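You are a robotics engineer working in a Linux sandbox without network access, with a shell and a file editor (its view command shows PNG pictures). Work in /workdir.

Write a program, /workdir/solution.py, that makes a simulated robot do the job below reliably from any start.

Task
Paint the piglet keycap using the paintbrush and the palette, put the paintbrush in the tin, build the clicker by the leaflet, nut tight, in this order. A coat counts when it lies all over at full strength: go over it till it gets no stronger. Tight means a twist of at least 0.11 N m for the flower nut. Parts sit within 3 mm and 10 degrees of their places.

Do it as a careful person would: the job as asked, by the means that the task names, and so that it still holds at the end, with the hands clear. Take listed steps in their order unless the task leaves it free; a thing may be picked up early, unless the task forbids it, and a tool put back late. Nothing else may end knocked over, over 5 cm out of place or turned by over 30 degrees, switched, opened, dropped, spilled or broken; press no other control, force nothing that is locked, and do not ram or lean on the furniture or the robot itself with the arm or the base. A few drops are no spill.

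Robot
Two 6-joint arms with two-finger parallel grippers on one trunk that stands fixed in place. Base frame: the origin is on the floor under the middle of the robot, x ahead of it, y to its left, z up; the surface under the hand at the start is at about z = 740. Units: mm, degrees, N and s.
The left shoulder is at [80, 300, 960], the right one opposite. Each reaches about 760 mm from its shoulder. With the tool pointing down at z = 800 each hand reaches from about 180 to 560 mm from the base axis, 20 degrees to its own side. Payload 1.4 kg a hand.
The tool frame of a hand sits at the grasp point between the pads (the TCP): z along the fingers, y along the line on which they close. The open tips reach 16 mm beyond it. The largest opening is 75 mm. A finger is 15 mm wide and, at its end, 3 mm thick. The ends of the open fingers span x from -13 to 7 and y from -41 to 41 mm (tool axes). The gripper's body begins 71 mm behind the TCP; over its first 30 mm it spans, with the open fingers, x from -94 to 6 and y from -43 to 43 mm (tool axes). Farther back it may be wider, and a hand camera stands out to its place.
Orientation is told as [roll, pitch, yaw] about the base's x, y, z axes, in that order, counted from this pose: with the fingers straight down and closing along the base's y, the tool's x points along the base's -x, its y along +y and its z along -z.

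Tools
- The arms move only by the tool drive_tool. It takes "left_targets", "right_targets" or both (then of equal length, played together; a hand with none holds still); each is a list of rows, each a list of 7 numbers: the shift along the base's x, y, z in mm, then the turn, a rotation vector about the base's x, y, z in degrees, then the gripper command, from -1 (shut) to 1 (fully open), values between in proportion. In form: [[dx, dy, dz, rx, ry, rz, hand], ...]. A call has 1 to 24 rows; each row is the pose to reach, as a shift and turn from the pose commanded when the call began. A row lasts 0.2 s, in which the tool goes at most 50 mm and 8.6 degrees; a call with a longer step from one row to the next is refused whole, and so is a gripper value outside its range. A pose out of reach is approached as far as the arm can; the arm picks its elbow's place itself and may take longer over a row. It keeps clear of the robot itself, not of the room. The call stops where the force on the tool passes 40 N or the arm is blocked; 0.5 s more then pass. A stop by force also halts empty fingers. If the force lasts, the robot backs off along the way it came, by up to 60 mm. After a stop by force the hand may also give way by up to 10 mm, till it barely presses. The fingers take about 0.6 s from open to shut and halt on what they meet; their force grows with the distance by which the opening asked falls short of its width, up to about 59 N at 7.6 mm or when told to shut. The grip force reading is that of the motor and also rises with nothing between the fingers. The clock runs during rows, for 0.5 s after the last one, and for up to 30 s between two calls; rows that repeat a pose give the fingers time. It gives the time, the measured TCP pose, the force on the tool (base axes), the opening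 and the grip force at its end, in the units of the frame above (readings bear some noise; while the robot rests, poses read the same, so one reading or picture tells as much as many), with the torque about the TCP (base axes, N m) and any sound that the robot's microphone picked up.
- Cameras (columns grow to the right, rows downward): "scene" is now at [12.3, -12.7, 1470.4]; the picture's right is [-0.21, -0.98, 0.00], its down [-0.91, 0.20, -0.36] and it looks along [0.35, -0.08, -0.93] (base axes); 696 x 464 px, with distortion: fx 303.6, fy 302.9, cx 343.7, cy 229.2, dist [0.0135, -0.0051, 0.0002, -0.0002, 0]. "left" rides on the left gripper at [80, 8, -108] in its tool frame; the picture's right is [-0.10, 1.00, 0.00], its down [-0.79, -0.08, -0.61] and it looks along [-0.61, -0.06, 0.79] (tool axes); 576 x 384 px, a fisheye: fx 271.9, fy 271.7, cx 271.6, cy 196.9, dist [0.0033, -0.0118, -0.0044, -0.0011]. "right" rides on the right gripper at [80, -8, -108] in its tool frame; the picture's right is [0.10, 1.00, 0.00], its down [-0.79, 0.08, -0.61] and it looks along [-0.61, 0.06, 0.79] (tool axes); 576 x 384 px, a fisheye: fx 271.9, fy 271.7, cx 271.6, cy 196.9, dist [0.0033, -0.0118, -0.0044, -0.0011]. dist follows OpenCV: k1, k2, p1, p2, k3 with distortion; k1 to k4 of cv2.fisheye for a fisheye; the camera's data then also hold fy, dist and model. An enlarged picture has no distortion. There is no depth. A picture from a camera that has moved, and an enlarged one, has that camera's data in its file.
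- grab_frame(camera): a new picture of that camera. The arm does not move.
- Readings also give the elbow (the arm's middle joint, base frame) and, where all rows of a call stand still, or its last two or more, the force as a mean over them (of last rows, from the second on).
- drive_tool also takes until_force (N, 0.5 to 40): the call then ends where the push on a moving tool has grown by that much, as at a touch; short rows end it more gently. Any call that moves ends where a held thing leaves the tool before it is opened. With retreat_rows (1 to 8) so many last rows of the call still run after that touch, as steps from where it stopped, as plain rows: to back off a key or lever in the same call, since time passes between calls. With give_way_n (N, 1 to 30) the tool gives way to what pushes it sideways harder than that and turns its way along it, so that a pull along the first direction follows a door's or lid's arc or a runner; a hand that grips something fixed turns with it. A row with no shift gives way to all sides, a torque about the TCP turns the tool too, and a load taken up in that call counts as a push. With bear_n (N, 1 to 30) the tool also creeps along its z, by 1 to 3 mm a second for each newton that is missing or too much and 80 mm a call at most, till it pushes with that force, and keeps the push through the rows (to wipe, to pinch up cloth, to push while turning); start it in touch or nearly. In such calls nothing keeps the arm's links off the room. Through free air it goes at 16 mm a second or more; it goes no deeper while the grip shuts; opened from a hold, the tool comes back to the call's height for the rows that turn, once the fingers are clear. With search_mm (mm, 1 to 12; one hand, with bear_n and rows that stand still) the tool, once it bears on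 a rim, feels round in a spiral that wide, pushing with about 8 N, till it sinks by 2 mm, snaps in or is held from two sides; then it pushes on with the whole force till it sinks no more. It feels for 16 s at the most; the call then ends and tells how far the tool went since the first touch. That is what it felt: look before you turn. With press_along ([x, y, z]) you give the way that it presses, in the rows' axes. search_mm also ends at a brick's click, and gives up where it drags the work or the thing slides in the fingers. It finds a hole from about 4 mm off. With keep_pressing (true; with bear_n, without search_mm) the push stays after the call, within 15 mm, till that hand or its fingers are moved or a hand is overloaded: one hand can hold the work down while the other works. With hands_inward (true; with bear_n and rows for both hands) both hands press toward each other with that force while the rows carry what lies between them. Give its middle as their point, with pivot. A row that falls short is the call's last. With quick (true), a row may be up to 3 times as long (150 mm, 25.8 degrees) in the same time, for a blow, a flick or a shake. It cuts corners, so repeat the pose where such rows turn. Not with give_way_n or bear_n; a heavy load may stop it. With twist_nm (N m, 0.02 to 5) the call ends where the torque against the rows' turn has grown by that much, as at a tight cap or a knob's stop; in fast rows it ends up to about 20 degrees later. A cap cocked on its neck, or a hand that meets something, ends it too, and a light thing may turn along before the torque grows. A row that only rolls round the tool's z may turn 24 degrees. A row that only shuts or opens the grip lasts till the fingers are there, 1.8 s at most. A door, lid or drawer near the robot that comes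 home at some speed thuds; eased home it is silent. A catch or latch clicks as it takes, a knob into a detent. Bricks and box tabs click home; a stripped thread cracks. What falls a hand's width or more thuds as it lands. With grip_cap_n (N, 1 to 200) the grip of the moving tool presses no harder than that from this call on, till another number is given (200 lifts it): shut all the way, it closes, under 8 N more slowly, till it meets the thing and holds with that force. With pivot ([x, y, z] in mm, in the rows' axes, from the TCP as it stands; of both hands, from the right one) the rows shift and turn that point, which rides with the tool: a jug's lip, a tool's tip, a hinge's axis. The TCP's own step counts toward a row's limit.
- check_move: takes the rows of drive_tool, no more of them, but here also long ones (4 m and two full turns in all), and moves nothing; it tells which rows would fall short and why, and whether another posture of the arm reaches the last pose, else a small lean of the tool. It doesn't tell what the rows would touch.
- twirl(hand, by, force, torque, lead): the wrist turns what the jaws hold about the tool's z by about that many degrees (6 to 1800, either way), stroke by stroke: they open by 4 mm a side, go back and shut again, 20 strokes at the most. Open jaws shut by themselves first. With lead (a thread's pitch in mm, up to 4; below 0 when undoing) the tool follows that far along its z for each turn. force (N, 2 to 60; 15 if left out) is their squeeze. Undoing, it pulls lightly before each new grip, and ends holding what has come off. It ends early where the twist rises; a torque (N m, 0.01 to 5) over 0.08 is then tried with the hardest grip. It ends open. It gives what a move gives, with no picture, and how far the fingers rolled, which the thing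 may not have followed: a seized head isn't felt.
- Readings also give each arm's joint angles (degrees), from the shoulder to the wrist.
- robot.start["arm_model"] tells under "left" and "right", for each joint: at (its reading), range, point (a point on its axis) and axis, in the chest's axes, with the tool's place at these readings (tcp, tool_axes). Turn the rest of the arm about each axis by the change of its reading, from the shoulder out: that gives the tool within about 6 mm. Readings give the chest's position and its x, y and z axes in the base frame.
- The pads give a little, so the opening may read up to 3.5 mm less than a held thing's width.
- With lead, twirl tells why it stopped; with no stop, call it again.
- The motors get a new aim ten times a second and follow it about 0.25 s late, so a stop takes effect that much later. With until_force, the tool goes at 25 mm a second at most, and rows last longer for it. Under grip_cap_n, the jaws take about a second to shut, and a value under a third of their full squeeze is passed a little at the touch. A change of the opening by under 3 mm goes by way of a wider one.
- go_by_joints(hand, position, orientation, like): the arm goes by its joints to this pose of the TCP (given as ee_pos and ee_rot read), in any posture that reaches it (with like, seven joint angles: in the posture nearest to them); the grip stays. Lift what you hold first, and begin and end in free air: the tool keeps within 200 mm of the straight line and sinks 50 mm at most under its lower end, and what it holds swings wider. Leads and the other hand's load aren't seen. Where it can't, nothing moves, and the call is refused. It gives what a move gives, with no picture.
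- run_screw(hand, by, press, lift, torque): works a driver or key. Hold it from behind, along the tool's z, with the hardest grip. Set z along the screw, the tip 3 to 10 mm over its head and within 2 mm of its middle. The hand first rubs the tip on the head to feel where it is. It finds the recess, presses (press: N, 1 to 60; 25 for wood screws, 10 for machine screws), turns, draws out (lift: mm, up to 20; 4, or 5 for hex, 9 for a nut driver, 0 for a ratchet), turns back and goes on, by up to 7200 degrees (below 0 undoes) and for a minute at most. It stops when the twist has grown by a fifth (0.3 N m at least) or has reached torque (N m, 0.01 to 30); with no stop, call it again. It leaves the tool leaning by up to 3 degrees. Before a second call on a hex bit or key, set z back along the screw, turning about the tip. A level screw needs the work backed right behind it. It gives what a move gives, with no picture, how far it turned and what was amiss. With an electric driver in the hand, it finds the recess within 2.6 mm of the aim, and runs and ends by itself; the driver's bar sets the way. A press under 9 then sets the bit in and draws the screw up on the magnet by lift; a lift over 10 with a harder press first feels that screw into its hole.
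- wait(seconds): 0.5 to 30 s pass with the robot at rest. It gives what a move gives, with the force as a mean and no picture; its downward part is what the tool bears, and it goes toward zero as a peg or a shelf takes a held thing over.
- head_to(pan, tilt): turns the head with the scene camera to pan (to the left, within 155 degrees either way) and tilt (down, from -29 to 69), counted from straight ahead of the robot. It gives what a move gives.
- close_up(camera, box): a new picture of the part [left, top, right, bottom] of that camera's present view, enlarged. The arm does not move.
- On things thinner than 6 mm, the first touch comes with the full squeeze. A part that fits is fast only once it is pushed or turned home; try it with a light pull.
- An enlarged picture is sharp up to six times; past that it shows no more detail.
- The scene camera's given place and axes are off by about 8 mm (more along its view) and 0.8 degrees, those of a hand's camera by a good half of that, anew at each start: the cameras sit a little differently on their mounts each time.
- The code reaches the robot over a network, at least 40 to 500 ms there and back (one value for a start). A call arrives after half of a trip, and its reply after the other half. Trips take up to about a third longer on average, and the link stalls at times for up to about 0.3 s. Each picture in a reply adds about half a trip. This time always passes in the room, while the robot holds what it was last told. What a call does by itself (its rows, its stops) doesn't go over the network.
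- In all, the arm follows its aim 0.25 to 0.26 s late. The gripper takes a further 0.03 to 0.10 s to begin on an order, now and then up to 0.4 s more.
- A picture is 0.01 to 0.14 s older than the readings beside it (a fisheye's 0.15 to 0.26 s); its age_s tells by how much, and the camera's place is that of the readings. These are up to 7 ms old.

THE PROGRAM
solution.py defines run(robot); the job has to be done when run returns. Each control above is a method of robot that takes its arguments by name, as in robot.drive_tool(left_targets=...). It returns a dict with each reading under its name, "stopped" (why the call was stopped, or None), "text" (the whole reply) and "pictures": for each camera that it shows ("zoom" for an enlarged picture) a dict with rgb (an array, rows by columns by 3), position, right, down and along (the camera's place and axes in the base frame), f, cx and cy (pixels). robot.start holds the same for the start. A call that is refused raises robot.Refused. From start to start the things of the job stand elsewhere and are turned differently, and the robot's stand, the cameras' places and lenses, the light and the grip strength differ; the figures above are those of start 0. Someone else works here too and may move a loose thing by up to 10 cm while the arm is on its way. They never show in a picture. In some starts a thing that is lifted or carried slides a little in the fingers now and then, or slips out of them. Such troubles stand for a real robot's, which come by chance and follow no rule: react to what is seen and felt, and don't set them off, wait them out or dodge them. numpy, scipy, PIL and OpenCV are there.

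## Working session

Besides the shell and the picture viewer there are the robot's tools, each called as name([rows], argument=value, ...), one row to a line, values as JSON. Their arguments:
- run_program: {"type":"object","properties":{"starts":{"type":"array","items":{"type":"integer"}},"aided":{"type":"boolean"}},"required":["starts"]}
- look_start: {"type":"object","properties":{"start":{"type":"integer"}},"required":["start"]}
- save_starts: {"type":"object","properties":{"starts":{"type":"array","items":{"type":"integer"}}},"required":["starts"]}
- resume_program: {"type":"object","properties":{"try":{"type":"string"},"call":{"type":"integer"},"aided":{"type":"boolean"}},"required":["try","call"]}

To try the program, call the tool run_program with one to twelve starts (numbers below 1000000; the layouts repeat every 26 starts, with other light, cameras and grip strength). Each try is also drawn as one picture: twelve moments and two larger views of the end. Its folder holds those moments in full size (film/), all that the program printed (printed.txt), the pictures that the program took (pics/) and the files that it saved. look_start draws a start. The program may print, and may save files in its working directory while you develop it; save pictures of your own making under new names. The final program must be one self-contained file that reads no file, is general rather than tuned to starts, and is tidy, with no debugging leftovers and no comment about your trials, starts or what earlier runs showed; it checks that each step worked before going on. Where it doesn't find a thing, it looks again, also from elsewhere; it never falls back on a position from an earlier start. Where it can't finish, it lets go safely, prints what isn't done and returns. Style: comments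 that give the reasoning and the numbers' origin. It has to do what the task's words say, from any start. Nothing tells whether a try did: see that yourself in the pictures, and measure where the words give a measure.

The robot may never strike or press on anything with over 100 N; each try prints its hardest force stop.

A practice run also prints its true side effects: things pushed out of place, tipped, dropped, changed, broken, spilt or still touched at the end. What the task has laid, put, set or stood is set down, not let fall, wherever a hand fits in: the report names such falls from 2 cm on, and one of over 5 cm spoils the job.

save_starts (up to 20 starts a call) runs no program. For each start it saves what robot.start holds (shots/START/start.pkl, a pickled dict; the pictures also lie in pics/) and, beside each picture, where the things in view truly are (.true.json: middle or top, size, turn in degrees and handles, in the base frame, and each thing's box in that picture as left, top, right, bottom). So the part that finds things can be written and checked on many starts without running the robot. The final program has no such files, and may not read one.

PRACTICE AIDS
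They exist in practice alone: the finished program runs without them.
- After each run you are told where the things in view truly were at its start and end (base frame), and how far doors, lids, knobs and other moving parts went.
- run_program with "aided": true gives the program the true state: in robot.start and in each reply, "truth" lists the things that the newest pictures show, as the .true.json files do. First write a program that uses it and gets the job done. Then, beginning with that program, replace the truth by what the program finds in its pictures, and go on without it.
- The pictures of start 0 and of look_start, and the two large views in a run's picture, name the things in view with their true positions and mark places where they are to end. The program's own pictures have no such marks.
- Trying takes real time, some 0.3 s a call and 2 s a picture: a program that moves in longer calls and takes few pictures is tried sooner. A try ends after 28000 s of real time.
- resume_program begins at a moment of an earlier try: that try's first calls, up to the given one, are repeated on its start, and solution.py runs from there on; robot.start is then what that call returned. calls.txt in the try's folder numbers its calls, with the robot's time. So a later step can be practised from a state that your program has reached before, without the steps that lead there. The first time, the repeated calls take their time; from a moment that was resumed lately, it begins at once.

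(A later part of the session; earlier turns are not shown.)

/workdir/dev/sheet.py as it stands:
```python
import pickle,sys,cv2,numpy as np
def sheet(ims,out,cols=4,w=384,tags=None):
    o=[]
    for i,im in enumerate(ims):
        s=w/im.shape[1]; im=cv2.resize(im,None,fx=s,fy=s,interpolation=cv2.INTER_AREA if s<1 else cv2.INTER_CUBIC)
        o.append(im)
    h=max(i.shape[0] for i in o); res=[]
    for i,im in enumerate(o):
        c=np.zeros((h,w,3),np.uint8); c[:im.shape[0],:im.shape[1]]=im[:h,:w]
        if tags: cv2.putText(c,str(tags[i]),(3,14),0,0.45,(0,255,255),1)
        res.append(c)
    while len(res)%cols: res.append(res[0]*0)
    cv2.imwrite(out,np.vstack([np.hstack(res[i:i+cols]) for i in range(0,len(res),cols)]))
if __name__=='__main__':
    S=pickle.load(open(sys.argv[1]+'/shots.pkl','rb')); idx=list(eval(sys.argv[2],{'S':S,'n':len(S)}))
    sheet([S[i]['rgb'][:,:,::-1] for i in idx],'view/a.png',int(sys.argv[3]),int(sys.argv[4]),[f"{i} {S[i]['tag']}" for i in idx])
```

```bash
cd /workdir; cat src/p7*.py src/p9*.py; cat dev/build.py dev/shim*.py; cat dev/l.sh; cat dev/d.py
```

```text
# ---------------------------------------------------------------------------------------------
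# Painting. The piglet's top is printed, so its four white walls take the paint. The left hand
# holds the cap up with one wall toward its own camera, which watches the coat grow.
# ---------------------------------------------------------------------------------------------

PAINTER, HOLDER = "right", "left"
# The brush is held like a pen, with its tip in the hand's picture. On its rest the fingers can
# reach round it; on the table they cannot.
PEN_GRASPS = {(PAINTER, Grasp(8.5, BRUSH_RADIUS, tip, 12, 180, 28)): -tip for tip in (-6.5, 0.8)}
WALL = at(-14.5, 0, CAP_HEIGHT / 2) @ ry(-90)       # x up the wall, y along it, z out of it
# The cap's pose, and the brush's roll on its wall, that leave the joints of both arms most room.
EASEL, BRUSH_ROLL = at(324, 65, 880) @ turn((-20, 35, 77)), 83.0
STAND_OFF = np.array([0.0, 0.0, 30.0])              # from here the brush casts no colour
# The coat grows patch by patch, in two rows of four. It is measured as the rise of ln(red/green),
# which goes in steps of 0.02 up to 0.09 and then leaps to 0.17 at full strength.
PATCH_XS, PATCH_YS, FULL_COAT = (-3.3, 3.8), (-10.3, -3.5, 3.3, 9.6), 0.125
TUFT_END_X = -1.5       # where the tuft seems to end on the wall when it reaches both rows
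TIN_FLOOR = 4.0


def pointing(tip, heading, dip):
    """The brush with its tip at `tip`, pointing along `heading` and down by `dip`."""
    return at(*tip) @ rz(heading) @ ry(dip) @ at(-BRUSH_TIP, 0, -BRUSH_RADIUS)


def is_wet(view, rgb):
    """Which pixels have the strong pink of the loaded tuft."""
    log = (np.log(rgb + 4) - np.log(TABLE_RGB + 4)) / view.saturation
    return (log[..., 0] - log[..., 1] > 0.65) & (log[..., 2] - log[..., 1] > 0.05)


class Painter(Hands):

    def __init__(self, robot):
        super().__init__(robot)
        self.bare_walls = set(QUARTERS)     # each by the yaw of the grasp that shows it
        self.bare_tint = None
        self.dip_height = 2.0               # the pool's floor is at about 6

    def dip(self):
        """Stir the tuft in the pink pool, and see that it has taken up paint."""
        def tool(height):
            return self.carrying(PAINTER, at(*apply(self.place("palette"), (POOL_X, 0, height)))
                                 @ slant)

        self.locate("palette")
        pool = at(*apply(self.place("palette"), (POOL_X, 0, 0)))
        slant = inv(pool) @ self.easiest(
            PAINTER, [(abs(dip - 50) / 3 + abs(heading) / 40, pool @ pointing((0, 0, 0), heading, dip))
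                      for dip in (50, 35, 65, 80, 95) for heading in range(-180, 180, 15)], ("palette",))
        self.travel(PAINTER, tool(35))
        self.confirm(PAINTER, "palette")
        self.look_in_hand(PAINTER)
        self.settle(PAINTER, tool(20), 2)
        self.move(PAINTER, tool(self.dip_height), 4.0)
        self.drive(PAINTER, [(5 * np.sin(angle), 5 * np.cos(angle) - 5, 0, 0, 0, 0)
                             for angle in np.linspace(0, 4 * np.pi, 13)])
        self.log("dipped at", apply(inv(self.place("palette")) @ self.load_pose(PAINTER), (BRUSH_TIP, 0, BRUSH_RADIUS)))  #D
        self.rise(PAINTER, 50)

    def wall(self):
        """The wall that is being painted, in the frame of the holding hand's camera."""
        return self.loads[HOLDER][1] @ rz(self.grasps[HOLDER].yaw) @ WALL

    def brushing(self, tip):
        """The tool's pose that puts the brush square to the wall, its tip at `tip` there."""
        return self.carrying(PAINTER, self.camera(HOLDER) @ self.wall()
                             @ pointing(tip, BRUSH_ROLL, 90))

    def brush_along(self, path):
        self.trace(PAINTER, [self.brushing(tip) for tip in path])

    def wall_picture(self):
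        return self.picture(HOLDER, apply(self.loads[HOLDER][1], KINDS["piglet"].corners()), 10)

    def tints(self):
        """ln(red/green) of the wall's patches; the paint lies 1.2 mm thick."""
        view = self.wall_picture()
        rgb, points = view.plan(self.wall() @ up(1.2), (7, 14), 0.2)
        tint = np.log((rgb[..., 0] * view.table[0] / TABLE_RGB[0] + 1)
                      / (rgb[..., 1] * view.table[1] / TABLE_RGB[1] + 1))
        self.log("wall", np.median((rgb * view.table / TABLE_RGB).reshape(-1, 3), 0), view=view)  #D
        return np.array([[tint[(np.abs(points[..., :2] - (x, y)) < 1).all(-1)].mean()
                          for y in PATCH_YS] for x in PATCH_XS])

    def tuft_end(self):
        """Where the tuft seems to end on the wall, or None if there is no paint on it."""
        view = self.wall_picture()
        rgb, points = view.plan(self.wall(), (24, 14), 0.25)
        # Farther up lies the cap's top with the pink snout.
        wet = (is_wet(view, rgb) & (points[..., 0] < 12)).astype(np.uint8)
        patches = cv2.connectedComponents(cv2.morphologyEx(wet, cv2.MORPH_OPEN, np.ones((7, 7))))[1]
        sizes = np.bincount(patches.ravel(), minlength=2)[1:]
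        self.log("tuft", sizes.max(), image=np.where((patches == sizes.argmax() + 1)[..., None], rgb * (0.6, 1, 0.6), rgb)[::-1])  #D
        if sizes.max() < 300:       # 20 square mm
            return None
        tuft = points[patches == sizes.argmax() + 1]
        end = tuft[:, 0].max()
        return np.array([end, np.median(tuft[tuft[:, 0] > end - 3, 1])])

    def take_aim(self):
        """The place to send the tip to so that it presses lightly on the wall's middle.

        Half a stroke shows how the arms' errors and the joints' friction add up.
        """
        aim = np.array([2.0, 0.0, -6.0])
        for _ in range(4):
            half = [STAND_OFF] + [aim + step for step in (
                (0, -10, 22), (0, -10, 14), (0, -10, 7), (0, -10, 0), (0, -10, 0), (0, -3, 0),
                (0, 3, 0), (0, 3, 0))]
            self.brush_along(half)
            tip = apply(inv(self.camera(HOLDER) @ self.wall()) @ self.load_pose(PAINTER),
                        (BRUSH_TIP, 0, BRUSH_RADIUS))
            seen = self.tuft_end()
            self.brush_along([half[-1], aim + (0, 3, 15), STAND_OFF, STAND_OFF])
            self.log("aim", aim, "tip", tip, "seen", seen)  #D
            if seen is None:
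                self.dip_height = max(self.dip_height - 2, -4)
                raise Trouble("no paint is to be seen on the brush")
            # In the air the tip trails by up to 3 mm; a lag of 7 mm is a push of about 2 N.
            better = np.array([aim[0] + np.clip(TUFT_END_X - seen[0], -5, 5), tip[1] - seen[1],
                               max(tip[2] - 7, -14)])
            aim, change = better, np.abs(better - aim)
            if (change < (1.2, 3, 2)).all():
                break
        return aim

    def stroke_both_ways(self, aim):
        """Two strokes, each from within the wall out over one of its ends."""
        path = [STAND_OFF, aim + (0, -10, 18)]
        for way in (1, -1):
            path += [aim + (0, way * y, z) for y, z in (
                (-10, 8), (-10, 0), (-10, 0), (-3, 0), (4, 0), (11, 0), (18, 0), (20, 0), (20, 14),
                (10, 16))]
        self.brush_along(path + [STAND_OFF, STAND_OFF])

    def paint_wall(self):
        self.fetch("piglet", {(HOLDER, Grasp(29, 7, 2, 0, yaw, -15)): 0 for yaw in self.bare_walls})
        self.fetch("brush", PEN_GRASPS)
        self.make_way(HOLDER)
        self.dip()
        yaw = self.grasps[HOLDER].yaw
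        self.travel(HOLDER, self.carrying(HOLDER, EASEL @ rz(-yaw)))
        self.look_in_hand(HOLDER)
        self.travel(PAINTER, self.brushing(2 * STAND_OFF))
        self.look_in_hand(PAINTER)
        self.move(PAINTER, self.brushing(STAND_OFF), 8.0)
        if self.bare_tint is None:
            self.bare_tint = self.tints().mean()
        aim, strongest, idle = self.take_aim(), np.zeros((2, 4)), 0
        while idle < 3:
            for _ in range(2):
                self.stroke_both_ways(aim)
            coat = self.tints() - self.bare_tint
            gain, strongest = (coat - strongest).max(), np.maximum(strongest, coat)
            idle = 0 if gain > 0.015 else idle + 1
            self.log("coat", yaw, aim, *np.round(1000 * coat).astype(int), idle)  #D
            if coat.min() > FULL_COAT and gain < 0.03:
                self.bare_walls.remove(yaw)
                break
            # Lean toward the row that lags.
            lower, upper = np.minimum(coat, FULL_COAT).mean(1)
            if abs(lower - upper) > 0.012:
                aim[0] += 1.5 * np.sign(lower - upper)
            elif idle:
                aim[2] -= 2
        self.brush_along([STAND_OFF * share for share in (1, 1.5, 2, 2.5, 2.5)])
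        if yaw in self.bare_walls:
            self.dip_height = max(self.dip_height - 1, -4)
            raise Trouble("the coat has stopped short of full strength")

    def make_way(self, side):
        """Keep the cap out of the way between the palette and the wall."""
        if self.tool(side)[1, 3] < 160:
            self.travel(side, at(320, 230, 860) @ DOWN)

    def lay_brush_in_tin(self):
        self.fetch("brush", PEN_GRASPS)
        self.locate("tin")
        self.look_in_hand(PAINTER)
        # The tin is 242 by 62 mm inside, and the round brush may be rolled any way.
        choices = []
        for x, yaw, roll in itertools.product((0, -12, 12), (0, -6, 6, 180, 174, 186),
                                              (0, -15, 15, -30, 30)):
            pose = (self.place("tin") @ at(x, 0, TIN_FLOOR + BRUSH_RADIUS) @ rz(yaw) @ rx(roll)
                    @ up(-BRUSH_RADIUS))
            fingers = apply(self.carrying(PAINTER, pose), np.vstack(finger_solids(26)))
            lift = max(0, TABLE_Z + TIN_FLOOR + 1 - fingers[:, 2].min())
            choices.append((abs(x) / 6 + 3 * (yaw % 180 != 0) + abs(roll) / 5, up(lift) @ pose))
        bed = inv(self.place("tin")) @ self.easiest(PAINTER, choices, ("tin",))
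        self.approach(PAINTER, self.carrying(PAINTER, up(40) @ self.place("tin") @ bed))
        self.confirm(PAINTER, "tin")
        self.look_in_hand(PAINTER)
        self.settle(PAINTER, self.carrying(PAINTER, up(22) @ self.place("tin") @ bed), 2)
        self.move(PAINTER, self.carrying(PAINTER, self.place("tin") @ bed), 4.0)
        self.release(PAINTER)
        self.park(PAINTER)
        if not self.brush_is_in_tin():
            self.lost.add("brush")
            raise Trouble("the brush is not in the tin")

    def brush_is_in_tin(self):
        """Whether most of the red handle, 150 mm long, shows within the tin."""
        tin = inv(self.camera("scene")) @ self.place("tin")
        view = self.picture("scene", apply(tin, KINDS["tin"].corners()))
        rgb, _ = view.plan(tin @ up(TIN_FLOOR + BRUSH_RADIUS), (122, 32), 1.0)
        length = np.isin(view.colours(rgb), REDS).any(1).sum()
        self.log("in tin", length, image=rgb)  #D
        return length > 100


# ---------------------------------------------------------------------------------------------
# The job
# ---------------------------------------------------------------------------------------------

TRIES = 6


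class Job(Builder):

    def steps(self):
        yield "look over the table", self.survey
        for side in SIDE:
            yield f"calibrate the {side} arm", functools.partial(self.calibrate, side)
        for count in ("first", "second", "third", "fourth"):
            yield f"paint the piglet's {count} wall", self.paint_wall
        yield "put the brush in the tin", self.lay_brush_in_tin
        yield "lay the piglet down", self.empty_hands
        yield "make room to build", self.site_base
        yield "put the cover on", self.fit_cover
        yield "put the nut on", self.start_nut
        yield "tighten the nut", self.tighten_nut
        for animal in CAPS:
            yield f"click the {animal} on", functools.partial(self.fit_cap, animal)
        yield "take the hands away", self.withdraw

    def empty_hands(self):
        for side in list(self.loads):
            self.put_aside(side)

    def withdraw(self):
        self.empty_hands()
        for side in SIDE:
            self.park(side)

    def recover(self):
        """Let go of whatever is not being carried, and lift both hands into free air."""
        for side in SIDE:
            if side not in self.loads and self.openings[side] == SHUT:
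                self.open_to(side, self.width(side) + 18, grip_cap_n=200)
            for _ in range(3):      # a hand that was pressing rises less than it is told to
                missing = TABLE_Z + 80 - self.tool(side)[2, 3]
                if missing > 10:
                    self.rise(side, missing, 8.0)

    def attempt(self, task, step):
        """Do a step, and after trouble take it up again from what is then seen and held."""
        for count in range(TRIES):
            try:
                if count:
                    self.recover()
                self.log("STEP", task)  #D
                step()
                return True
            except (Trouble, self.robot.Refused) as trouble:
                print(f"{task}: {trouble}")
                self.log("TROUBLE", task, trouble)  #D
        return False


def run(robot):
    job = Job(robot)
    steps = list(job.steps())
    while steps and job.attempt(*steps[0]):
        del steps[0]
        job.done(steps)  #D
    if steps:
        job.attempt("let go", job.recover)
        job.attempt("take the hands away", job.withdraw)
        print("Not done:", "; ".join(task for task, _ in steps))
    else:
        print("Done.")
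"""python3 dev/build.py [experiment.py [keep.pkl]] | final | dev"""
import sys,glob,re,base64
src=''.join(open(f).read() for f in sorted(glob.glob('/workdir/src/p*.py')))
try: src=src.replace('HEADER\n',open('/workdir/src/header.txt').read())
except FileNotFoundError: pass
a=sys.argv[1:]
if a and a[0]=='final':
    src=''.join(l for l in src.splitlines(True) if not l.rstrip().endswith('#D'))
else:
    src+=open('/workdir/dev/shim.py').read()
    if a and a[0]=='dev': src+='KEEP_SIGHTS=False\n'
    elif a and a[0]!='full': src+=open(a[0]).read()
    if len(a)>1: src+='\nBLOB=%r\n'%base64.b64encode(open(a[1],'rb').read()).decode()
compile(src,'solution.py','exec')
open('/workdir/solution.py','w').write(src); print(len(src.splitlines()),'lines')

# ---- dev shim ----
import os, pickle, time, traceback, base64
np.set_printoptions(precision=2, suppress=True, linewidth=220)
_TN={'base':'clicker base','cover':'clicker cover','nut':'flower nut','brush':'paintbrush','tin':'tin','palette':'palette',**{a:a+' keycap' for a in CAPS}}
class _G: out=None; n=0; calls=0; truth={}; clock=0; sights=[]
def _w(*a):
    if _G.out is None: _G.out=open('log.txt','w'); os.makedirs('dbg',exist_ok=True)
    print(f'[{_G.calls} {_G.clock:.0f}]',*[(f'{x:.2f}' if isinstance(x,float) else x) for x in a],file=_G.out,flush=True)
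def _draw(fit):
    v=fit.view; im=np.ascontiguousarray(np.clip(v.rgb,0,255).astype(np.uint8)[:,:,::-1])
    if hasattr(fit,'debug'):
        P,E,m=fit.debug
        for u,r in zip(v.project(apply(fit.pose,P)),m):
            cv2.circle(im,(int(u[0]*16),int(u[1]*16)),16,(0,255,0) if abs(r)<1.2 else (255,0,255),-1,cv2.LINE_AA,4)
    return im
def _log(self,*a,fit=None,sight=None,view=None,image=None,truth=None):
    tag=''
    if fit is not None or view is not None or image is not None:
        _w.__call__ if _G.out else _w('start')
        _G.n+=1; tag=f'#{_G.n}'
        im=_draw(fit) if fit is not None else np.clip(view.rgb if view is not None else image,0,255).astype(np.uint8)[:,:,::-1]
        cv2.imwrite(f'dbg/{_G.n:03d}_'+'_'.join(str(x).replace(' ','') for x in a[:3] if isinstance(x,(str,int)))[:30]+'.jpg',im,[1,93])
        v=fit.view if fit is not None else view
        if v is not None: _G.sights.append(dict(n=_G.n,a=a[:3],view={k:x for k,x in v.__dict__.items() if k!='rgb'},rgb=np.clip(v.rgb,0,255).astype(np.uint8),pose=None if fit is None else fit.pose,cov=None if fit is None else fit.covariance,
            cams={e:self.camera(e) for e in ('left','right','scene')},loads=dict(self.loads),widths={s:self.width(s) for s in SIDE},mounts={s:self.mount(s) for s in SIDE},places={n:self.place(n) for n in self.lifts},truth=dict(_G.truth)))
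    _w(*a,tag)
    if truth: _truth(self,*truth)
Senses.log=_log
def _done(job,steps):
    _keep(job,str(len(steps))); _truth(job)
Senses.done=_done
def _go(robot,left,until=0):
    job=_restore(Job,robot,BLOB); steps=list(job.steps())[-left:]
    while len(steps)>until and job.attempt(*steps[0]):
        del steps[0]; job.done(steps)
    return job
class _Robot:
    def __init__(s,robot): s._r=robot; s.start=robot.start; s.Refused=robot.Refused; s._note(robot.start)
    def _note(s,r):
        for t in r.get('truth',[]) or []:
            if 'centre' in t: _G.truth[t['name']]=t
        if 'clock' in r: _G.clock=r['clock']
    def __getattr__(s,name):
        def f(**k):
            r=getattr(s._r,name)(**k); _G.calls+=1; s._note(r)
            if name not in('grab_frame','close_up'):
                hs=[h for h in SIDE if h+'_targets' in k or k.get('hand')==h]
                opts={a:b for a,b in k.items() if not a.endswith('_targets')}
                for h in hs:
                    rows=k.get(h+'_targets',[[0]])
                    _w('   >',name[:5],h[0],len(rows),np.round(rows[-1],1).tolist(),opts or '','=>',r[h+'_ee_pos'],r[h+'_ee_rot'],'F',r[h+'_force'],'T',r[h+'_ft_torque'],'w',r[h+'_grip_width'],r[h+'_finger_force'],r['stopped'] or '')
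                extra=[l for l in r['text'].split('\n') if l and not l.startswith(('clock','left_','right_','chest','head pan'))]
                if extra and (opts or name!='drive_tool' or r['stopped'] or 'sound' in r['text'] or 'hear' in r['text']): _w('   text:',' | '.join(extra)[:600])
            return r
        return f
def _truth(job,*names):
    for n in names or job.lifts:
        t=_G.truth.get(_TN.get(n,n))
        if t: _w('  truth',n,t['centre'],t.get('yaw'),t.get('tilt'),t.get('foot_top_z'),'| est',job.state[n] if n in job.lifts else '')
def _keep(job,tag):
    d={k:v for k,v in job.__dict__.items() if k not in('robot','reading')}
    def plain(x):
        if isinstance(x,(Estimate,View,Kind,Shape)): return ('@',type(x).__name__,{k:plain(v) for k,v in x.__dict__.items() if k!='rgb'})
        if isinstance(x,dict): return {k:plain(v) for k,v in x.items()}
        if isinstance(x,Grasp): return ('#',tuple(x))
        return x
    d['kinds']={k:v for k,v in d['kinds'].items() if KINDS.get(k) is not v}
    pickle.dump(plain(d),open(f'keep_{tag}.pkl','wb')); _w('KEEP',tag,'call',_G.calls)
def _restore(cls,robot,blob):
    def rich(x):
        if isinstance(x,tuple) and len(x)==3 and isinstance(x[0],str) and x[0]=='@':
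            o=object.__new__(globals()[x[1]]); o.__dict__.update({k:rich(v) for k,v in x[2].items()}); return o
        if isinstance(x,dict): return {k:rich(v) for k,v in x.items()}
        if isinstance(x,tuple) and len(x)==2 and isinstance(x[0],str) and x[0]=='#': return Grasp(*x[1])
        return x
    job=object.__new__(cls); job.__dict__.update(rich(pickle.loads(base64.b64decode(blob)))); job.kinds={**KINDS,**job.kinds}
    job.robot=robot; job.reading=robot.start
    if 'left_ee_pos' not in job.reading: job.call('wait',seconds=0.5)
    return job
_real_run=globals().get('run')
def run(robot):
    r=_Robot(robot); t=time.time()
    try:
        (globals().get('experiment') or _real_run)(r)
    except Exception:
        _w(traceback.format_exc()); print(traceback.format_exc()[-600:])
    finally:
        _w('END real',time.time()-t)
        if KEEP_SIGHTS: pickle.dump(_G.sights,open('sights.pkl','wb'))
KEEP_SIGHTS=True
#!/bin/bash
# l.sh RUN [pattern-to-keep] : log without drive lines
grep -v -E '   >|   text|route|  truth|candidate|KEEP' /workdir/runs/$1*/log.txt | grep -E "${2:-.}" | cut -c1-${3:-170}
"""python3 dev/d.py RUN 'n,n,n-m' cols width : sheet of dbg pictures"""
import sys,glob,cv2,os
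sys.path.insert(0,'/workdir/dev')
from sheet import sheet
run=glob.glob('/workdir/runs/'+sys.argv[1]+'*')[0]; fs=[]
for p in sys.argv[2].split(','):
    if p[0].isdigit():
        a,*b=p.split('-')
        for n in range(int(a),int(b[0] if b else a)+1): fs+=glob.glob(f'{run}/dbg/{n:03d}_*')
    else: fs+=sorted(glob.glob(f'{run}/dbg/*{p}*'))
sheet([cv2.imread(f) for f in fs],'/workdir/view/a.png',int(sys.argv[3]),int(sys.argv[4]),[os.path.basename(f)[:-4] for f in fs])
```

```bash
cd /workdir; cat src/p8*.py
```

```text
# ---------------------------------------------------------------------------------------------
# Building the clicker. The left hand, on whose side the parts lie, puts them on.
# ---------------------------------------------------------------------------------------------

BUILDER = "left"
NUT_GRASP = Grasp(25.5, 9, 6.5)     # high on the nut, so that the fingertips never rub on the cover
# The other hand takes the base at its far end and leans away from the stud.
STEADYING = [Grasp(48, 12, 6, -85, yaw, lean * way) for yaw, way in ((0, -1), (180, 1))
             for lean in (0, 15, 30)]
NUT_RESTS = 33.0        # where the nut drops to on the stud before its thread takes
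NUT_PITCH = 1.0
# The task asks for 0.11 N m, and the joints' friction adds up to 0.1 to the reading.
TIGHT = 0.3
NUT_SQUEEZE = 20.0      # N; the fingers slip on the nut before they can strip its thread


def clicker_kind(parts):
    return Kind(base_shape(parts), (215, 48, 48), [(211, 44, 0, ["yellow", "wood", "green"])],
                range(0, 180, 4), EITHER_WAY)


class Builder(Painter):

    def __init__(self, robot):
        super().__init__(robot)
        self.parts = []         # what is on the base

    def add_part(self, name):
        self.parts.append(name)
        self.kinds["base"] = clicker_kind(self.parts)

    def seat_scores(self, name, base):
        """The grasps with which a part can be put on the base."""
        # The fingers must shut across the base, and their sloping backs clear the next cap.
        keys = [(BUILDER, grasp) for grasp in GRASPS[name]
                if name not in CAPS or (grasp.yaw % 180 == 0 and grasp.lean <= 0)]
        scores = self.grasp_scores(name, base @ SEATS[name], keys, ("base",))
        if name != "nut":
            return scores
        # The nut may go on turned any way.
        return {(BUILDER, other): score for (_, grasp), score
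                in sorted(scores.items(), key=lambda item: item[1])
                for other in GRASPS[name] if other.lean == grasp.lean}

    def nut_plan(self, base):
        """How the nut is best turned: a score, the hand, the tool's yaws at the start and end of
        a stroke, and the grasp by which the other hand steadies the base."""
        stud, best = at(*apply(base, SEATS["nut"][:3, 3])), (-np.inf, None, 0, 0, None)
        holds = self.grasp_scores("base", base, itertools.product(SIDE, STEADYING))
        for (helper, grasp), score in sorted(holds.items(), key=lambda item: -item[1]):
            if score + 4 < best[0]:
                break
            side = other_side(helper)
            room = self.room(side, NUT_GRASP.opening, ("base", "nut"), alone=True)
            room.other_arm = whole_arm(helper, inverse(helper, base @ grasp.pose()), grasp.width)
            yaws = inverse(side, stud @ DOWN)[0] + np.arange(100, -101, -10)
            free = [room.ease(stud @ rz(yaw) @ NUT_GRASP.pose()) > 6 for yaw in yaws]
            run = max(([yaw for yaw, _ in run] for is_free, run in itertools.groupby(
                zip(yaws, free), key=lambda pair: pair[1]) if is_free), key=len, default=[0])
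            sweep = min(run[0] - run[-1], 160)      # as much as one call can turn
            middle = (run[0] + run[-1]) / 2
            if sweep >= 40:
                best = max(best, (min(score + 4, (sweep - 60) / 5), side, middle + sweep / 2,
                                  middle - sweep / 2, grasp), key=lambda plan: plan[0])
        return best

    def site_score(self, base, least=-np.inf):
        """How well the rest of the clicker can be built at `base`, if better than `least`."""
        score = np.inf
        for name in ("hen", "piglet", "cover", "nut"):
            if score > least:
                score = min(score, self.nut_plan(base)[0] if name == "nut" else
                            max(self.seat_scores(name, base).values(), default=-np.inf))
        return score

    def site_base(self):
        """Move the base if the hands have too little room or reach to build on it where it is."""
        if "base" in self.lifts:
            here, stay = self.ways_to_take("base"), self.site_score(self.place("base")) + 4
        else:
            here, stay = {(side, self.grasps[side]): 0 for side in self.loads}, -np.inf
        if self.parts:      # the cover hides the housings
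            here = {key: score for key, score in here.items() if key[1].tip < BASE_TOP}
        best, top = (stay, None, None), max(here.values(), default=0)
        spots = self.free_spots("base", (360, 70), range(0, 360, 15), 20)
        for spot in itertools.islice(spots, 900):
            if best[0] >= 8:
                break
            score = self.site_score(spot, best[0])
            if score > best[0]:
                there = self.grasp_scores("base", spot)
                carry = best_shared(here, there)[0] - top
                score = min(score, max(carry, 3))      # a relay is worse than any fair site
                if score > best[0] and there:
                    best = score, spot, there
        self.log("site", stay, best[0], None if best[1] is None else to_six(best[1]))  #D
        _, spot, there = best
        if spot is not None:
            self.put_down(self.fetch("base", {key: score for key, score in there.items()
                                              if not self.parts or key[1].tip < BASE_TOP}), spot)

    def seat(self, name, height):
        """A part's place on the base, raised to `height` above the base's underside."""
        return self.place("base") @ up(height - SEATS[name][2, 3]) @ SEATS[name]

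    def bring(self, name, height):
        """Hold a part at `height` over its seat, after looking past it at the base.

        Gives the tool's pose as a function of the part's height.
        """
        def tool(height, aside=0):
            return self.carrying(BUILDER, self.seat(name, height) @ at(0, aside, 0) @ spin)

        self.locate("base")
        if self.site_score(self.place("base")) == -np.inf:
            for side in list(self.loads):
                self.put_aside(side)
            self.site_base()
        self.fetch(name, self.seat_scores(name, self.place("base")))
        spin = np.eye(4)
        if name == "nut":
            seat = self.seat(name, height)
            spin = inv(seat) @ self.easiest(
                BUILDER, [(abs(inverse(BUILDER, self.carrying(BUILDER, seat @ rz(yaw)))[5]) / 20,
                           seat @ rz(yaw)) for yaw in range(0, 360, 15)], ("base",))
        # The cover hides the base from straight above.
        room = self.room(BUILDER, None, ("base",), (name, self.hold(BUILDER)), alone=True)
        asides = [aside for aside in (45, -45) if name == "cover"
                  and room.ease(tool(height + 14, aside)) > 0]
        for aside in asides or (0,):
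            self.approach(BUILDER, tool(height + 14, aside))
            self.confirm(BUILDER, "base")
        self.move(BUILDER, tool(height + 7))
        self.look_in_hand(BUILDER)
        if name != "cover":
            self.confirm(BUILDER, "base")
        self.settle(BUILDER, tool(height), 0.6)
        self.log("hover", name, gap(self.seat(name, 0), self.load_pose(BUILDER)), truth=(name, "base"))  #D
        return tool

    def part_height(self):
        """How high the part in the hand is above the base's underside."""
        self.look_in_hand(BUILDER)
        self.log("height", gap(self.seat(self.loads[BUILDER][0], 0), self.load_pose(BUILDER)), truth=(self.loads[BUILDER][0], "base"))  #D
        return self.load_pose(BUILDER)[2, 3] - TABLE_Z

    def find_part(self, side, name, guess):
        """The pose of a part that should be near `guess` on the base, or None."""
        kind, guess = KINDS[name], inv(self.camera(side)) @ guess
        view = self.picture(side, apply(guess, kind.corners()), 12)
        turns = kind.others if name == "nut" else [rz(0)]
        fit = max((Fit(view, kind.shape, guess @ turned, (4, 4, 4, 1, 1, 20), 4,
                       self.screens(side, False)) for turned in turns), key=lambda fit: fit.share)
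        self.log("part", side, name, f"{fit.share:.2f} {fit.count}", gap(guess, fit.pose), fit=fit, truth=(name, "base"))  #D
        return self.camera(side, view) @ fit.pose if fit.share >= 0.45 else None

    def leave(self, name, height):
        """Let go of a part, and see that it stays on its seat at `height`."""
        self.release(BUILDER)
        pose = self.find_part(BUILDER, name, self.seat(name, height))
        if pose is None or norm(gap(self.seat(name, height), pose)[:3]) > 5:
            self.lost.add(name)
            raise Trouble(f"the {name} has not stayed on its seat")
        self.add_part(name)

    def fit_cover(self):
        tool = self.bring("cover", STEM_TOP + 3)
        self.move(BUILDER, tool(BASE_TOP - 2), 2.5)
        if self.part_height() > BASE_TOP + 4:
            raise Trouble("the cover has caught on the switches")
        self.leave("cover", BASE_TOP)

    def start_nut(self):
        tool = self.bring("nut", STUD_TOP + 4)
        self.move(BUILDER, tool(NUT_RESTS - 3), 1.5)
        if self.part_height() > NUT_RESTS + 2.5:
            raise Trouble("the nut has missed the stud")
        self.leave("nut", NUT_RESTS)

    def tighten_nut(self):
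        """Turn the nut down stroke by stroke while the other hand holds the base."""
        def tool(yaw, sunk=0.0):
            return at(*nut[:3, 3]) @ up(-sunk) @ rz(yaw) @ NUT_GRASP.pose()

        self.locate("base")
        if self.nut_plan(self.place("base"))[1] is None:
            self.site_base()
        _, side, first, last, grasp = self.nut_plan(self.place("base"))
        if side is None:
            raise Trouble("the hands have no room to turn the nut")
        self.log("nut plan", side, first, last, tuple(grasp))  #D
        self.park(side)
        self.grip(other_side(side), "base", grasp)
        self.open_to(side, NUT_GRASP.opening)
        nut = self.seat("nut", (NUT_RESTS + COVER_TOP) / 2)
        self.travel(side, tool(first, -30))
        self.confirm(side, "base")
        nut = self.find_part(side, "nut", self.seat("nut", (NUT_RESTS + COVER_TOP) / 2))
        yaws = np.linspace(first, last, int((first - last) / 8) + 1)
        # The thread is six turns long; nine allow for slipping.
        for stroke in range(int(9 * 360 / (first - last))):
            if nut is None:
                raise Trouble("the nut is not on its stud")
            if stroke == 0:
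                self.settle(side, tool(first, -12), 1.0)
            self.move(side, tool(first), 4.0)
            self.open_to(side, SHUT, grip_cap_n=NUT_SQUEEZE)
            # Sent 3 mm low, the hand bears on the nut just enough for the thread to take.
            self.trace(side, [tool(first)] + [tool(yaw, 3) for yaw in yaws] + [tool(last)] * 2,
                       twist_nm=TIGHT + 0.05)
            twist = self.reading[side + "_ft_torque"][2]
            self.open_to(side, NUT_GRASP.opening, grip_cap_n=200)
            height = nut[2, 3] - TABLE_Z
            self.log("stroke", stroke, twist, height)  #D
            if twist > TIGHT and height < COVER_TOP + 3:
                break
            now = np.clip(first + gap(at(0, 0, 0) @ rz(first) @ DOWN, self.tool(side))[5] * -1, last, first)
            self.trace(side, [tool(yaw) for yaw in np.r_[np.linspace(now, first, len(yaws)), first]])
            nut = self.find_part(side, "nut", nut)
        else:
            raise Trouble("the nut does not come tight")
        self.rise(side, 45)
        self.open_to(other_side(side), grasp.opening)
        self.rise(other_side(side), 60)

    def fit_cap(self, name):
        """Press a cap on to its stem till it clicks; the switch gives way by 3 mm under it."""
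        hover = STEM_TOP + 5
        for beyond in (16, 26):     # the arm gives way by about 2 mm for each newton
            tool = self.bring(name, hover)
            down = np.linspace(hover, CAP_SEAT - beyond, 16)
            self.trace(BUILDER, [tool(height) for height in np.r_[down, down[-1], down[-1]]])
            clicked, height = "snap" in self.reading["text"], self.part_height()
            self.trace(BUILDER, [tool(height) for height in np.linspace(down[-1], CAP_SEAT, 6)])
            self.log("pressed", name, clicked, height)  #D
            if clicked:
                return self.leave(name, CAP_SEAT)
            self.rise(BUILDER, 25, 5.0)
        raise Trouble(f"the {name} does not click on")
```

```bash
cd /workdir; ls runs | tail -5; grep KEEP runs/038*/log.txt; dev/l.sh 038 'STEP|TROUBLE|in hand|at grasp|aim|dipped|tuft|easiest|relay|calibrated' 230 | head -70
```

```text
034_start25
035_start25
036_start25
037_start25
038_start25
[14 4] KEEP 17 call 14
[32 34] KEEP 16 call 32
[53 58] KEEP 15 call 53
[0 0] STEP look over the table 
[14 4] STEP calibrate the left arm 
[32 34] calibrated left [ 0.4  -0.58  0.76 -0.55 -0.02 -2.15] [-0.42  0.97 13.19  0.28 -0.14  0.14] [-5.53  1.33  0.03 -0.13  0.73 -0.41] 
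[32 34] STEP calibrate the right arm 
[53 58] calibrated right [-0.04  0.88 -0.7   2.04 -2.04  0.7 ] [-1.21  0.34 -6.75  0.07 -0.12  0.05] [-2.55  5.89 -2.44 -0.14  1.19  0.46] 
[53 58] STEP paint the piglet's first wall 
[53 58] relay piglet -1.01 11.16 [380. 120. 740.   0.   0. -90.] ('left', Grasp(width=29, height=7, tip=2, x=0, yaw=90, lean=0)) 
[60 70] at grasp left piglet [ 0.   0.6 17.6  0.   0.  90. ] [-0.1   1.65  1.34 -0.7  -0.19 -0.37] 
[63 73] in hand left piglet 0.88 123 [ 0.08  0.17  0.41  0.59 -0.52 -0.31] [0.07 0.07 0.1  0.19 0.33 0.24] [ -0.02  -0.08 -15.75   0.06  -0.88 -90.3 ] #53
[65 76] in hand left piglet 0.94 131 [-0.05 -0.07  0.07 -0.41  0.3   0.22] [0.08 0.09 0.13 0.22 0.38 0.28] [ -0.09  -0.03 -15.69  -0.03  -0.31 -90.08] #54
[77 94] at grasp left piglet [ -0.    -2.57  18.91  11.77 -11.77  89.44] [-0.04 -0.43  0.11 -0.08 -0.02  0.01] 
[80 98] in hand left piglet 0.85 122 [-0.11  0.25  0.5   0.36  0.44  0.25] [0.08 0.13 0.1  0.18 0.34 0.35] [ -1.15   0.11 -17.3  -11.12  11.86 -89.28] #58
[88 110] at grasp right brush [   8.32    0.     10.04   43.55   -0.   -174.65] [-0.67 -0.21 -0.1   0.07  0.05 -0.04] 
[91 114] in hand right brush 0.76 50 [ 0.75  0.48  1.45 -0.   -4.66  0.01] [0.27 0.18 1.59 0.01 1.96 0.22] [  10.23   -0.48   -3.22   36.41   -0.   -176.27] #61
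[92 116] easiest right 18.50 [343.6  -29.31 811.48  26.12  45.23 -56.  ] 
[96 123] in hand right brush 0.67 44 [ 0.   -0.69  0.67  0.   -1.74  0.72] [2.   0.2  1.6  0.01 1.91 0.22] [   9.93    0.24   -2.59   33.45   -0.3  -176.07] #63
[100 133] dipped at [-35.65   4.56  10.21] 
[103 138] in hand left piglet 0.82 117 [ 0.   -0.04 -0.03 -0.12 -0.    0.15] [0.09 0.14 0.12 0.21 0.42 0.43] [ -1.2    0.12 -17.34 -11.19  11.97 -89.08] #64
[106 148] in hand right brush 0.61 44 [ 5.79 -0.2  -6.66 -0.11 -2.34 -0.53] [0.6  0.32 3.43 0.03 5.35 0.48] [   6.99    0.35  -10.91   29.93    0.01 -177.22] #65
[110 153] tuft 679 #67
[111 154] aim [ 2.  0. -6.] tip [ 4.03 -2.62  2.7 ] seen [-6.75  2.5 ] 
[113 157] tuft 680 #68
[114 158] aim [ 7.   -5.12 -4.3 ] tip [ 7.78 -7.02  2.64] seen [-1.75 -6.  ] 
[116 160] tuft 570 #69
[117 162] aim [ 7.25 -1.02 -4.36] tip [ 8.19 -3.17  2.44] seen [-4.25  0.  ] 
[119 164] tuft 560 #70
[120 166] aim [10.   -3.17 -4.56] tip [11.42 -4.96  2.6 ] seen [-1.25 -2.75] 
[139 231] TROUBLE paint the piglet's first wall the coat has stopped short of full strength 
[139 231] STEP paint the piglet's first wall 
[140 235] easiest right 18.50 [343.68 -29.35 811.48  26.12  45.23 -56.  ] 
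[144 243] in hand right brush 0.90 63 [  1.06   0.26   6.3    0.   -14.35   0.08] [0.56 0.25 2.71 0.03 3.15 0.29] [   3.94    0.07   -5.38    7.65   -0.06 -179.51] #78
[144 243] TROUBLE paint the piglet's first wall row 1 steps farther than a row can; nothing moved 
[144 243] STEP paint the piglet's first wall 
[144 243] easiest right 18.50 [344.16 -30.12 811.48  26.12  45.23 -56.  ] 
[147 245] in hand right brush 0.83 57 [ 0.25  0.02  0.28  0.   -0.64  0.07] [0.41 0.16 1.51 0.01 1.75 0.19] [   3.65    0.05   -5.1     6.66   -0.07 -179.47] #80
[150 253] dipped at [-34.81   3.29   4.49] 
[153 258] in hand left piglet 0.84 120 [-0.01 -0.06  0.11 -0.11 -0.12 -0.1 ] [0.1  0.16 0.13 0.22 0.45 0.46] [ -1.22   0.13 -17.22 -11.39  11.95 -89.16] #81
[157 271] in hand right brush 0.54 37 [-2.31  0.07 -0.93  0.01  2.56 -0.68] [0.88 0.33 3.16 0.03 4.64 0.49] [  6.03  -0.    -5.87 -10.68   0.04 179.41] #82
[160 275] tuft 266 #83
[161 277] aim [ 2.  0. -6.] tip [ 4.44 -5.17  4.03] seen None 
[161 277] TROUBLE paint the piglet's first wall no paint is to be seen on the brush 
[161 277] STEP paint the piglet's first wall 
[162 280] easiest right 18.50 [344.1  -30.05 811.48  26.12  45.23 -56.  ] 
[166 291] in hand right brush 0.81 55 [ 1.91 -0.    2.15 -0.   -4.45  0.48] [0.43 0.16 1.47 0.01 1.7  0.18] [   3.88    0.01   -3.95    3.72   -0.07 -179.76] #85
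[169 299] dipped at [-34.44   1.39   0.46] 
[172 304] in hand left piglet 0.83 119 [ 0.1   0.1  -0.1  -0.01 -0.29 -0.3 ] [0.11 0.17 0.14 0.23 0.49 0.51] [ -1.15   0.03 -17.34 -11.67  11.71 -89.42] #86
[172 304] TROUBLE paint the piglet's first wall the right arm has no free way 
[172 304] STEP paint the piglet's first wall 
[173 308] easiest right 18.50 [344.39 -29.92 811.48  26.12  45.23 -56.  ] 
[176 310] in hand right brush 0.77 51 [ 0.56  0.1   1.68  0.   -5.95  0.04] [0.48 0.19 1.46 0.01 1.65 0.2 ] [   3.2    -0.09   -2.22   -5.61   -0.08 -179.66] #88
[179 318] dipped at [-32.63   2.03  -0.18] 
[182 323] in hand left piglet 0.82 117 [-0.04  0.08 -0.04  0.1   0.33  0.32] [0.1  0.15 0.12 0.22 0.44 0.44] [ -1.09   0.08 -17.4  -11.29  11.92 -89.15] #89
[182 323] TROUBLE paint the piglet's first wall the right arm has no free way 
[182 323] STEP paint the piglet's first wall 
[183 328] easiest right 18.50 [343.88 -29.31 811.48  26.12  45.23 -56.  ] 
[186 329] TROUBLE paint the piglet's first wall the palette is not where it was 
[186 329] STEP let go 
[186 329] STEP take the hands away 
[186 329] easiest left 19.93 [320.   300.   740.     0.     0.   -44.49] 
[190 339] in hand left piglet 0.69 98 [-0.03  0.26 -0.09  0.32  0.12  0.2 ] [0.07 0.15 0.12 0.18 0.32 0.34] [ -0.86   0.1  -17.55 -10.92  11.77 -88.99] #91
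[195 346] easiest right 19.80 [ 480.   -320.    740.      0.      0.     90.17] 
[197 350] in hand right brush 0.79 49 [-0.56  0.38  1.13 -0.   -4.5  -0.36] [0.49 0.18 1.47 0.01 1.53 0.19] [  3.82  -0.47  -1.12  12.67   0.12 179.44] #93
```

```bash
cd /workdir; awk '/^\[8[0-9] |^\[9[0-9] |^\[100 /' runs/038*/log.txt | cut -c1-260; grep -E 'brush' runs/038*/log.txt | head -8 | cut -c1-220; python3 dev/d.py 038 '59-61,63,65,78' 3 520
```

```text
[80 98] in hand left piglet 0.85 122 [-0.11  0.25  0.5   0.36  0.44  0.25] [0.08 0.13 0.1  0.18 0.34 0.35] [ -1.15   0.11 -17.3  -11.12  11.86 -89.28] #58
[81 99]    > drive r 2 [0.0, 0.0, 0.0, 0.0, 0.0, 0.0, -0.3]  => [297.6, -528.3, 929.1] [2.6, -2.3, -45.1] F [1.7, -2.2, 0.5] T [0.0, 0.0, 0.03] w 26.80 0.00 
[81 99] route right 0 0 20.75 
[82 102]    > drive r 9 [84.1, 197.7, -108.2, 24.5, 17.4, -17.1, -0.3]  => [381.9, -330.4, 825.0] [3.4, 27.2, -62.3] F [-0.3, 1.0, 0.7] T [-0.01, 0.02, -0.02] w 26.80 0.10 
[83 102] see right brush share 0.62 seen 1.00 chi 8 [ 2.98 -3.97 -2.1  -0.03  0.49 -0.19] [ 0.43  0.19  2.66 10.14  1.5   0.13] #59
[84 104]    > drive r 6 [-2.6, -5.0, -33.0, 0.1, 0.6, -0.0, -0.3]  => [380.4, -333.8, 792.2] [2.9, 27.6, -62.7] F [0.2, -0.3, 1.6] T [0.03, 0.0, -0.01] w 26.80 0.10 
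[85 104] see right brush share 0.63 seen 1.00 chi 5 [-2.72 -0.47 -1.62 -0.05  0.52  0.23] [ 2.    0.18  1.82 10.11  1.1   0.13] #60
[86 106]    > drive r 7 [-1.6, -1.0, -1.2, 0.1, 0.2, -0.1, -0.3]  => [377.8, -335.8, 791.7] [2.6, 28.0, -63.0] F [0.1, 0.2, 1.2] T [0.01, 0.03, -0.04] w 26.80 0.00 
[87 108]    > drive r 7 [0.7, 0.7, -0.5, -0.1, -0.2, 0.1, -0.3]  => [378.7, -335.6, 790.8] [2.6, 27.9, -62.9] F [0.2, -0.6, -0.6] T [-0.01, 0.03, -0.01] w 26.80 0.10 
[88 110]    > drive r 8 [0.2, 0.8, -22.9, -0.1, -0.2, -0.0, -0.3]  => [379.0, -335.5, 767.7] [2.7, 27.8, -62.8] F [0.7, -0.6, 0.8] T [0.01, 0.0, -0.01] w 26.80 0.00 
[88 110] at grasp right brush [   8.32    0.     10.04   43.55   -0.   -174.65] [-0.67 -0.21 -0.1   0.07  0.05 -0.04] 
[89 112]    > drive r 2 [0.0, 0.0, 0.0, 0.0, 0.0, 0.0, -1.0]  => [378.9, -334.9, 767.0] [2.8, 27.8, -62.8] F [0.9, -1.3, 1.1] T [-0.05, 0.01, 0.0] w 7.90 55.80 
[90 114]    > drive r 7 [0.0, 0.0, 35.0, 0.0, 0.0, 0.0, -1.0]  => [376.6, -334.1, 797.0] [2.5, 28.2, -63.0] F [0.7, -0.9, -1.6] T [0.0, -0.03, -0.01] w 7.90 56.00 
[91 114] in hand right brush 0.76 50 [ 0.75  0.48  1.45 -0.   -4.66  0.01] [0.27 0.18 1.59 0.01 1.96 0.22] [  10.23   -0.48   -3.22   36.41   -0.   -176.27] #61
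[91 114] route left 0 0 12.65 
[92 116]    > drive l 6 [-55.8, 109.8, 73.4, -0.7, 14.5, 0.4, -1.0]  => [323.9, 232.5, 862.3] [0.0, 0.2, 3.2] F [0.8, -0.6, -0.2] T [0.02, -0.01, 0.04] w 28.10 56.40 
[92 116] easiest right 18.50 [343.6  -29.31 811.48  26.12  45.23 -56.  ] 
[92 116] route right 0 15 0.44 
[93 121]    > drive r 22 [-1.4, 206.5, 33.9, 23.1, -57.1, 120.6, -1.0]  => [375.8, -130.2, 831.9] [18.5, -19.0, 68.9] F [-5.5, -0.4, -0.4] T [0.05, -0.03, -0.07] w 7.90 56.30 
[94 123]    > drive r 8 [-23.8, 97.0, 16.8, 11.2, -17.9, 42.8, -1.0]  => [353.3, -33.8, 847.4] [-1.1, -29.0, 120.1] F [-4.2, -1.6, -1.1] T [-0.01, -0.05, -0.07] w 7.90 56.00 
[95 123] see right palette share 0.82 seen 0.38 chi 3 [ 1.47 -0.3   0.37  0.32 -0.57 -0.33] [0.13 0.14 0.36 0.29 0.28 0.16] #62
[96 123] in hand right brush 0.67 44 [ 0.   -0.69  0.67  0.   -1.74  0.72] [2.   0.2  1.6  0.01 1.91 0.22] [   9.93    0.24   -2.59   33.45   -0.3  -176.07] #63
[97 126]    > drive r 7 [-2.2, 5.9, -14.1, 1.6, 1.0, -0.2, -1.0]  => [352.2, -25.7, 839.6] [-2.3, -30.8, 120.9] F [0.4, -0.7, 0.8] T [-0.02, 0.02, 0.0] w 7.90 55.90 
[98 128]    > drive r 7 [-1.1, -2.2, -6.3, -0.5, 1.0, -0.4, -1.0]  => [351.1, -27.5, 833.1] [-0.9, -30.9, 119.8] F [-0.5, 0.5, 0.7] T [-0.01, 0.0, 0.0] w 7.90 56.00 
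[99 130]    > drive r 7 [0.1, -0.3, -17.8, 0.0, -0.0, 0.0, -1.0]  => [350.7, -25.4, 827.5] [-1.1, -31.5, 119.4] F [-0.2, 0.4, 7.9] T [-0.38, -0.15, -0.02] w 7.90 55.70 
[100 133]    > drive r 13 [-0.0, 0.0, 0.0, 0.0, 0.0, 0.0, -1.0]  => [349.0, -23.1, 825.3] [-1.3, -32.5, 119.8] F [-6.2, -2.0, 6.2] T [-0.16, -0.21, 0.02] w 8.00 56.00 
[100 133] dipped at [-35.65   4.56  10.21] 
[9 4] candidate scene brush brush [ 390. -338.] 0.89 172 #11
[9 4] see scene brush share 0.89 seen 1.00 chi 1 [ 0.    0.   -0.39  0.   -0.18 -0.  ] [ 1.64  0.58  2.49 10.03  0.34  0.13] #12
[14 4]   truth brush [385.0, -336.0, 762.0] 28.00 90 [757.0, 768.0] | est [ 390.37 -337.69  118.26]
[32 34]   truth brush [385.0, -336.0, 762.0] 28.00 90 [757.0, 768.0] | est [ 388.48 -332.51  118.28]
[53 58]   truth brush [385.0, -336.0, 762.0] 28.00 90 [757.0, 768.0] | est [ 377.44 -341.81  117.3 ]
[83 102] see right brush share 0.62 seen 1.00 chi 8 [ 2.98 -3.97 -2.1  -0.03  0.49 -0.19] [ 0.43  0.19  2.66 10.14  1.5   0.13] #59
[85 104] see right brush share 0.63 seen 1.00 chi 5 [-2.72 -0.47 -1.62 -0.05  0.52  0.23] [ 2.    0.18  1.82 10.11  1.1   0.13] #60
[88 110] at grasp right brush [   8.32    0.     10.04   43.55   -0.   -174.65] [-0.67 -0.21 -0.1   0.07  0.05 -0.04] 
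```

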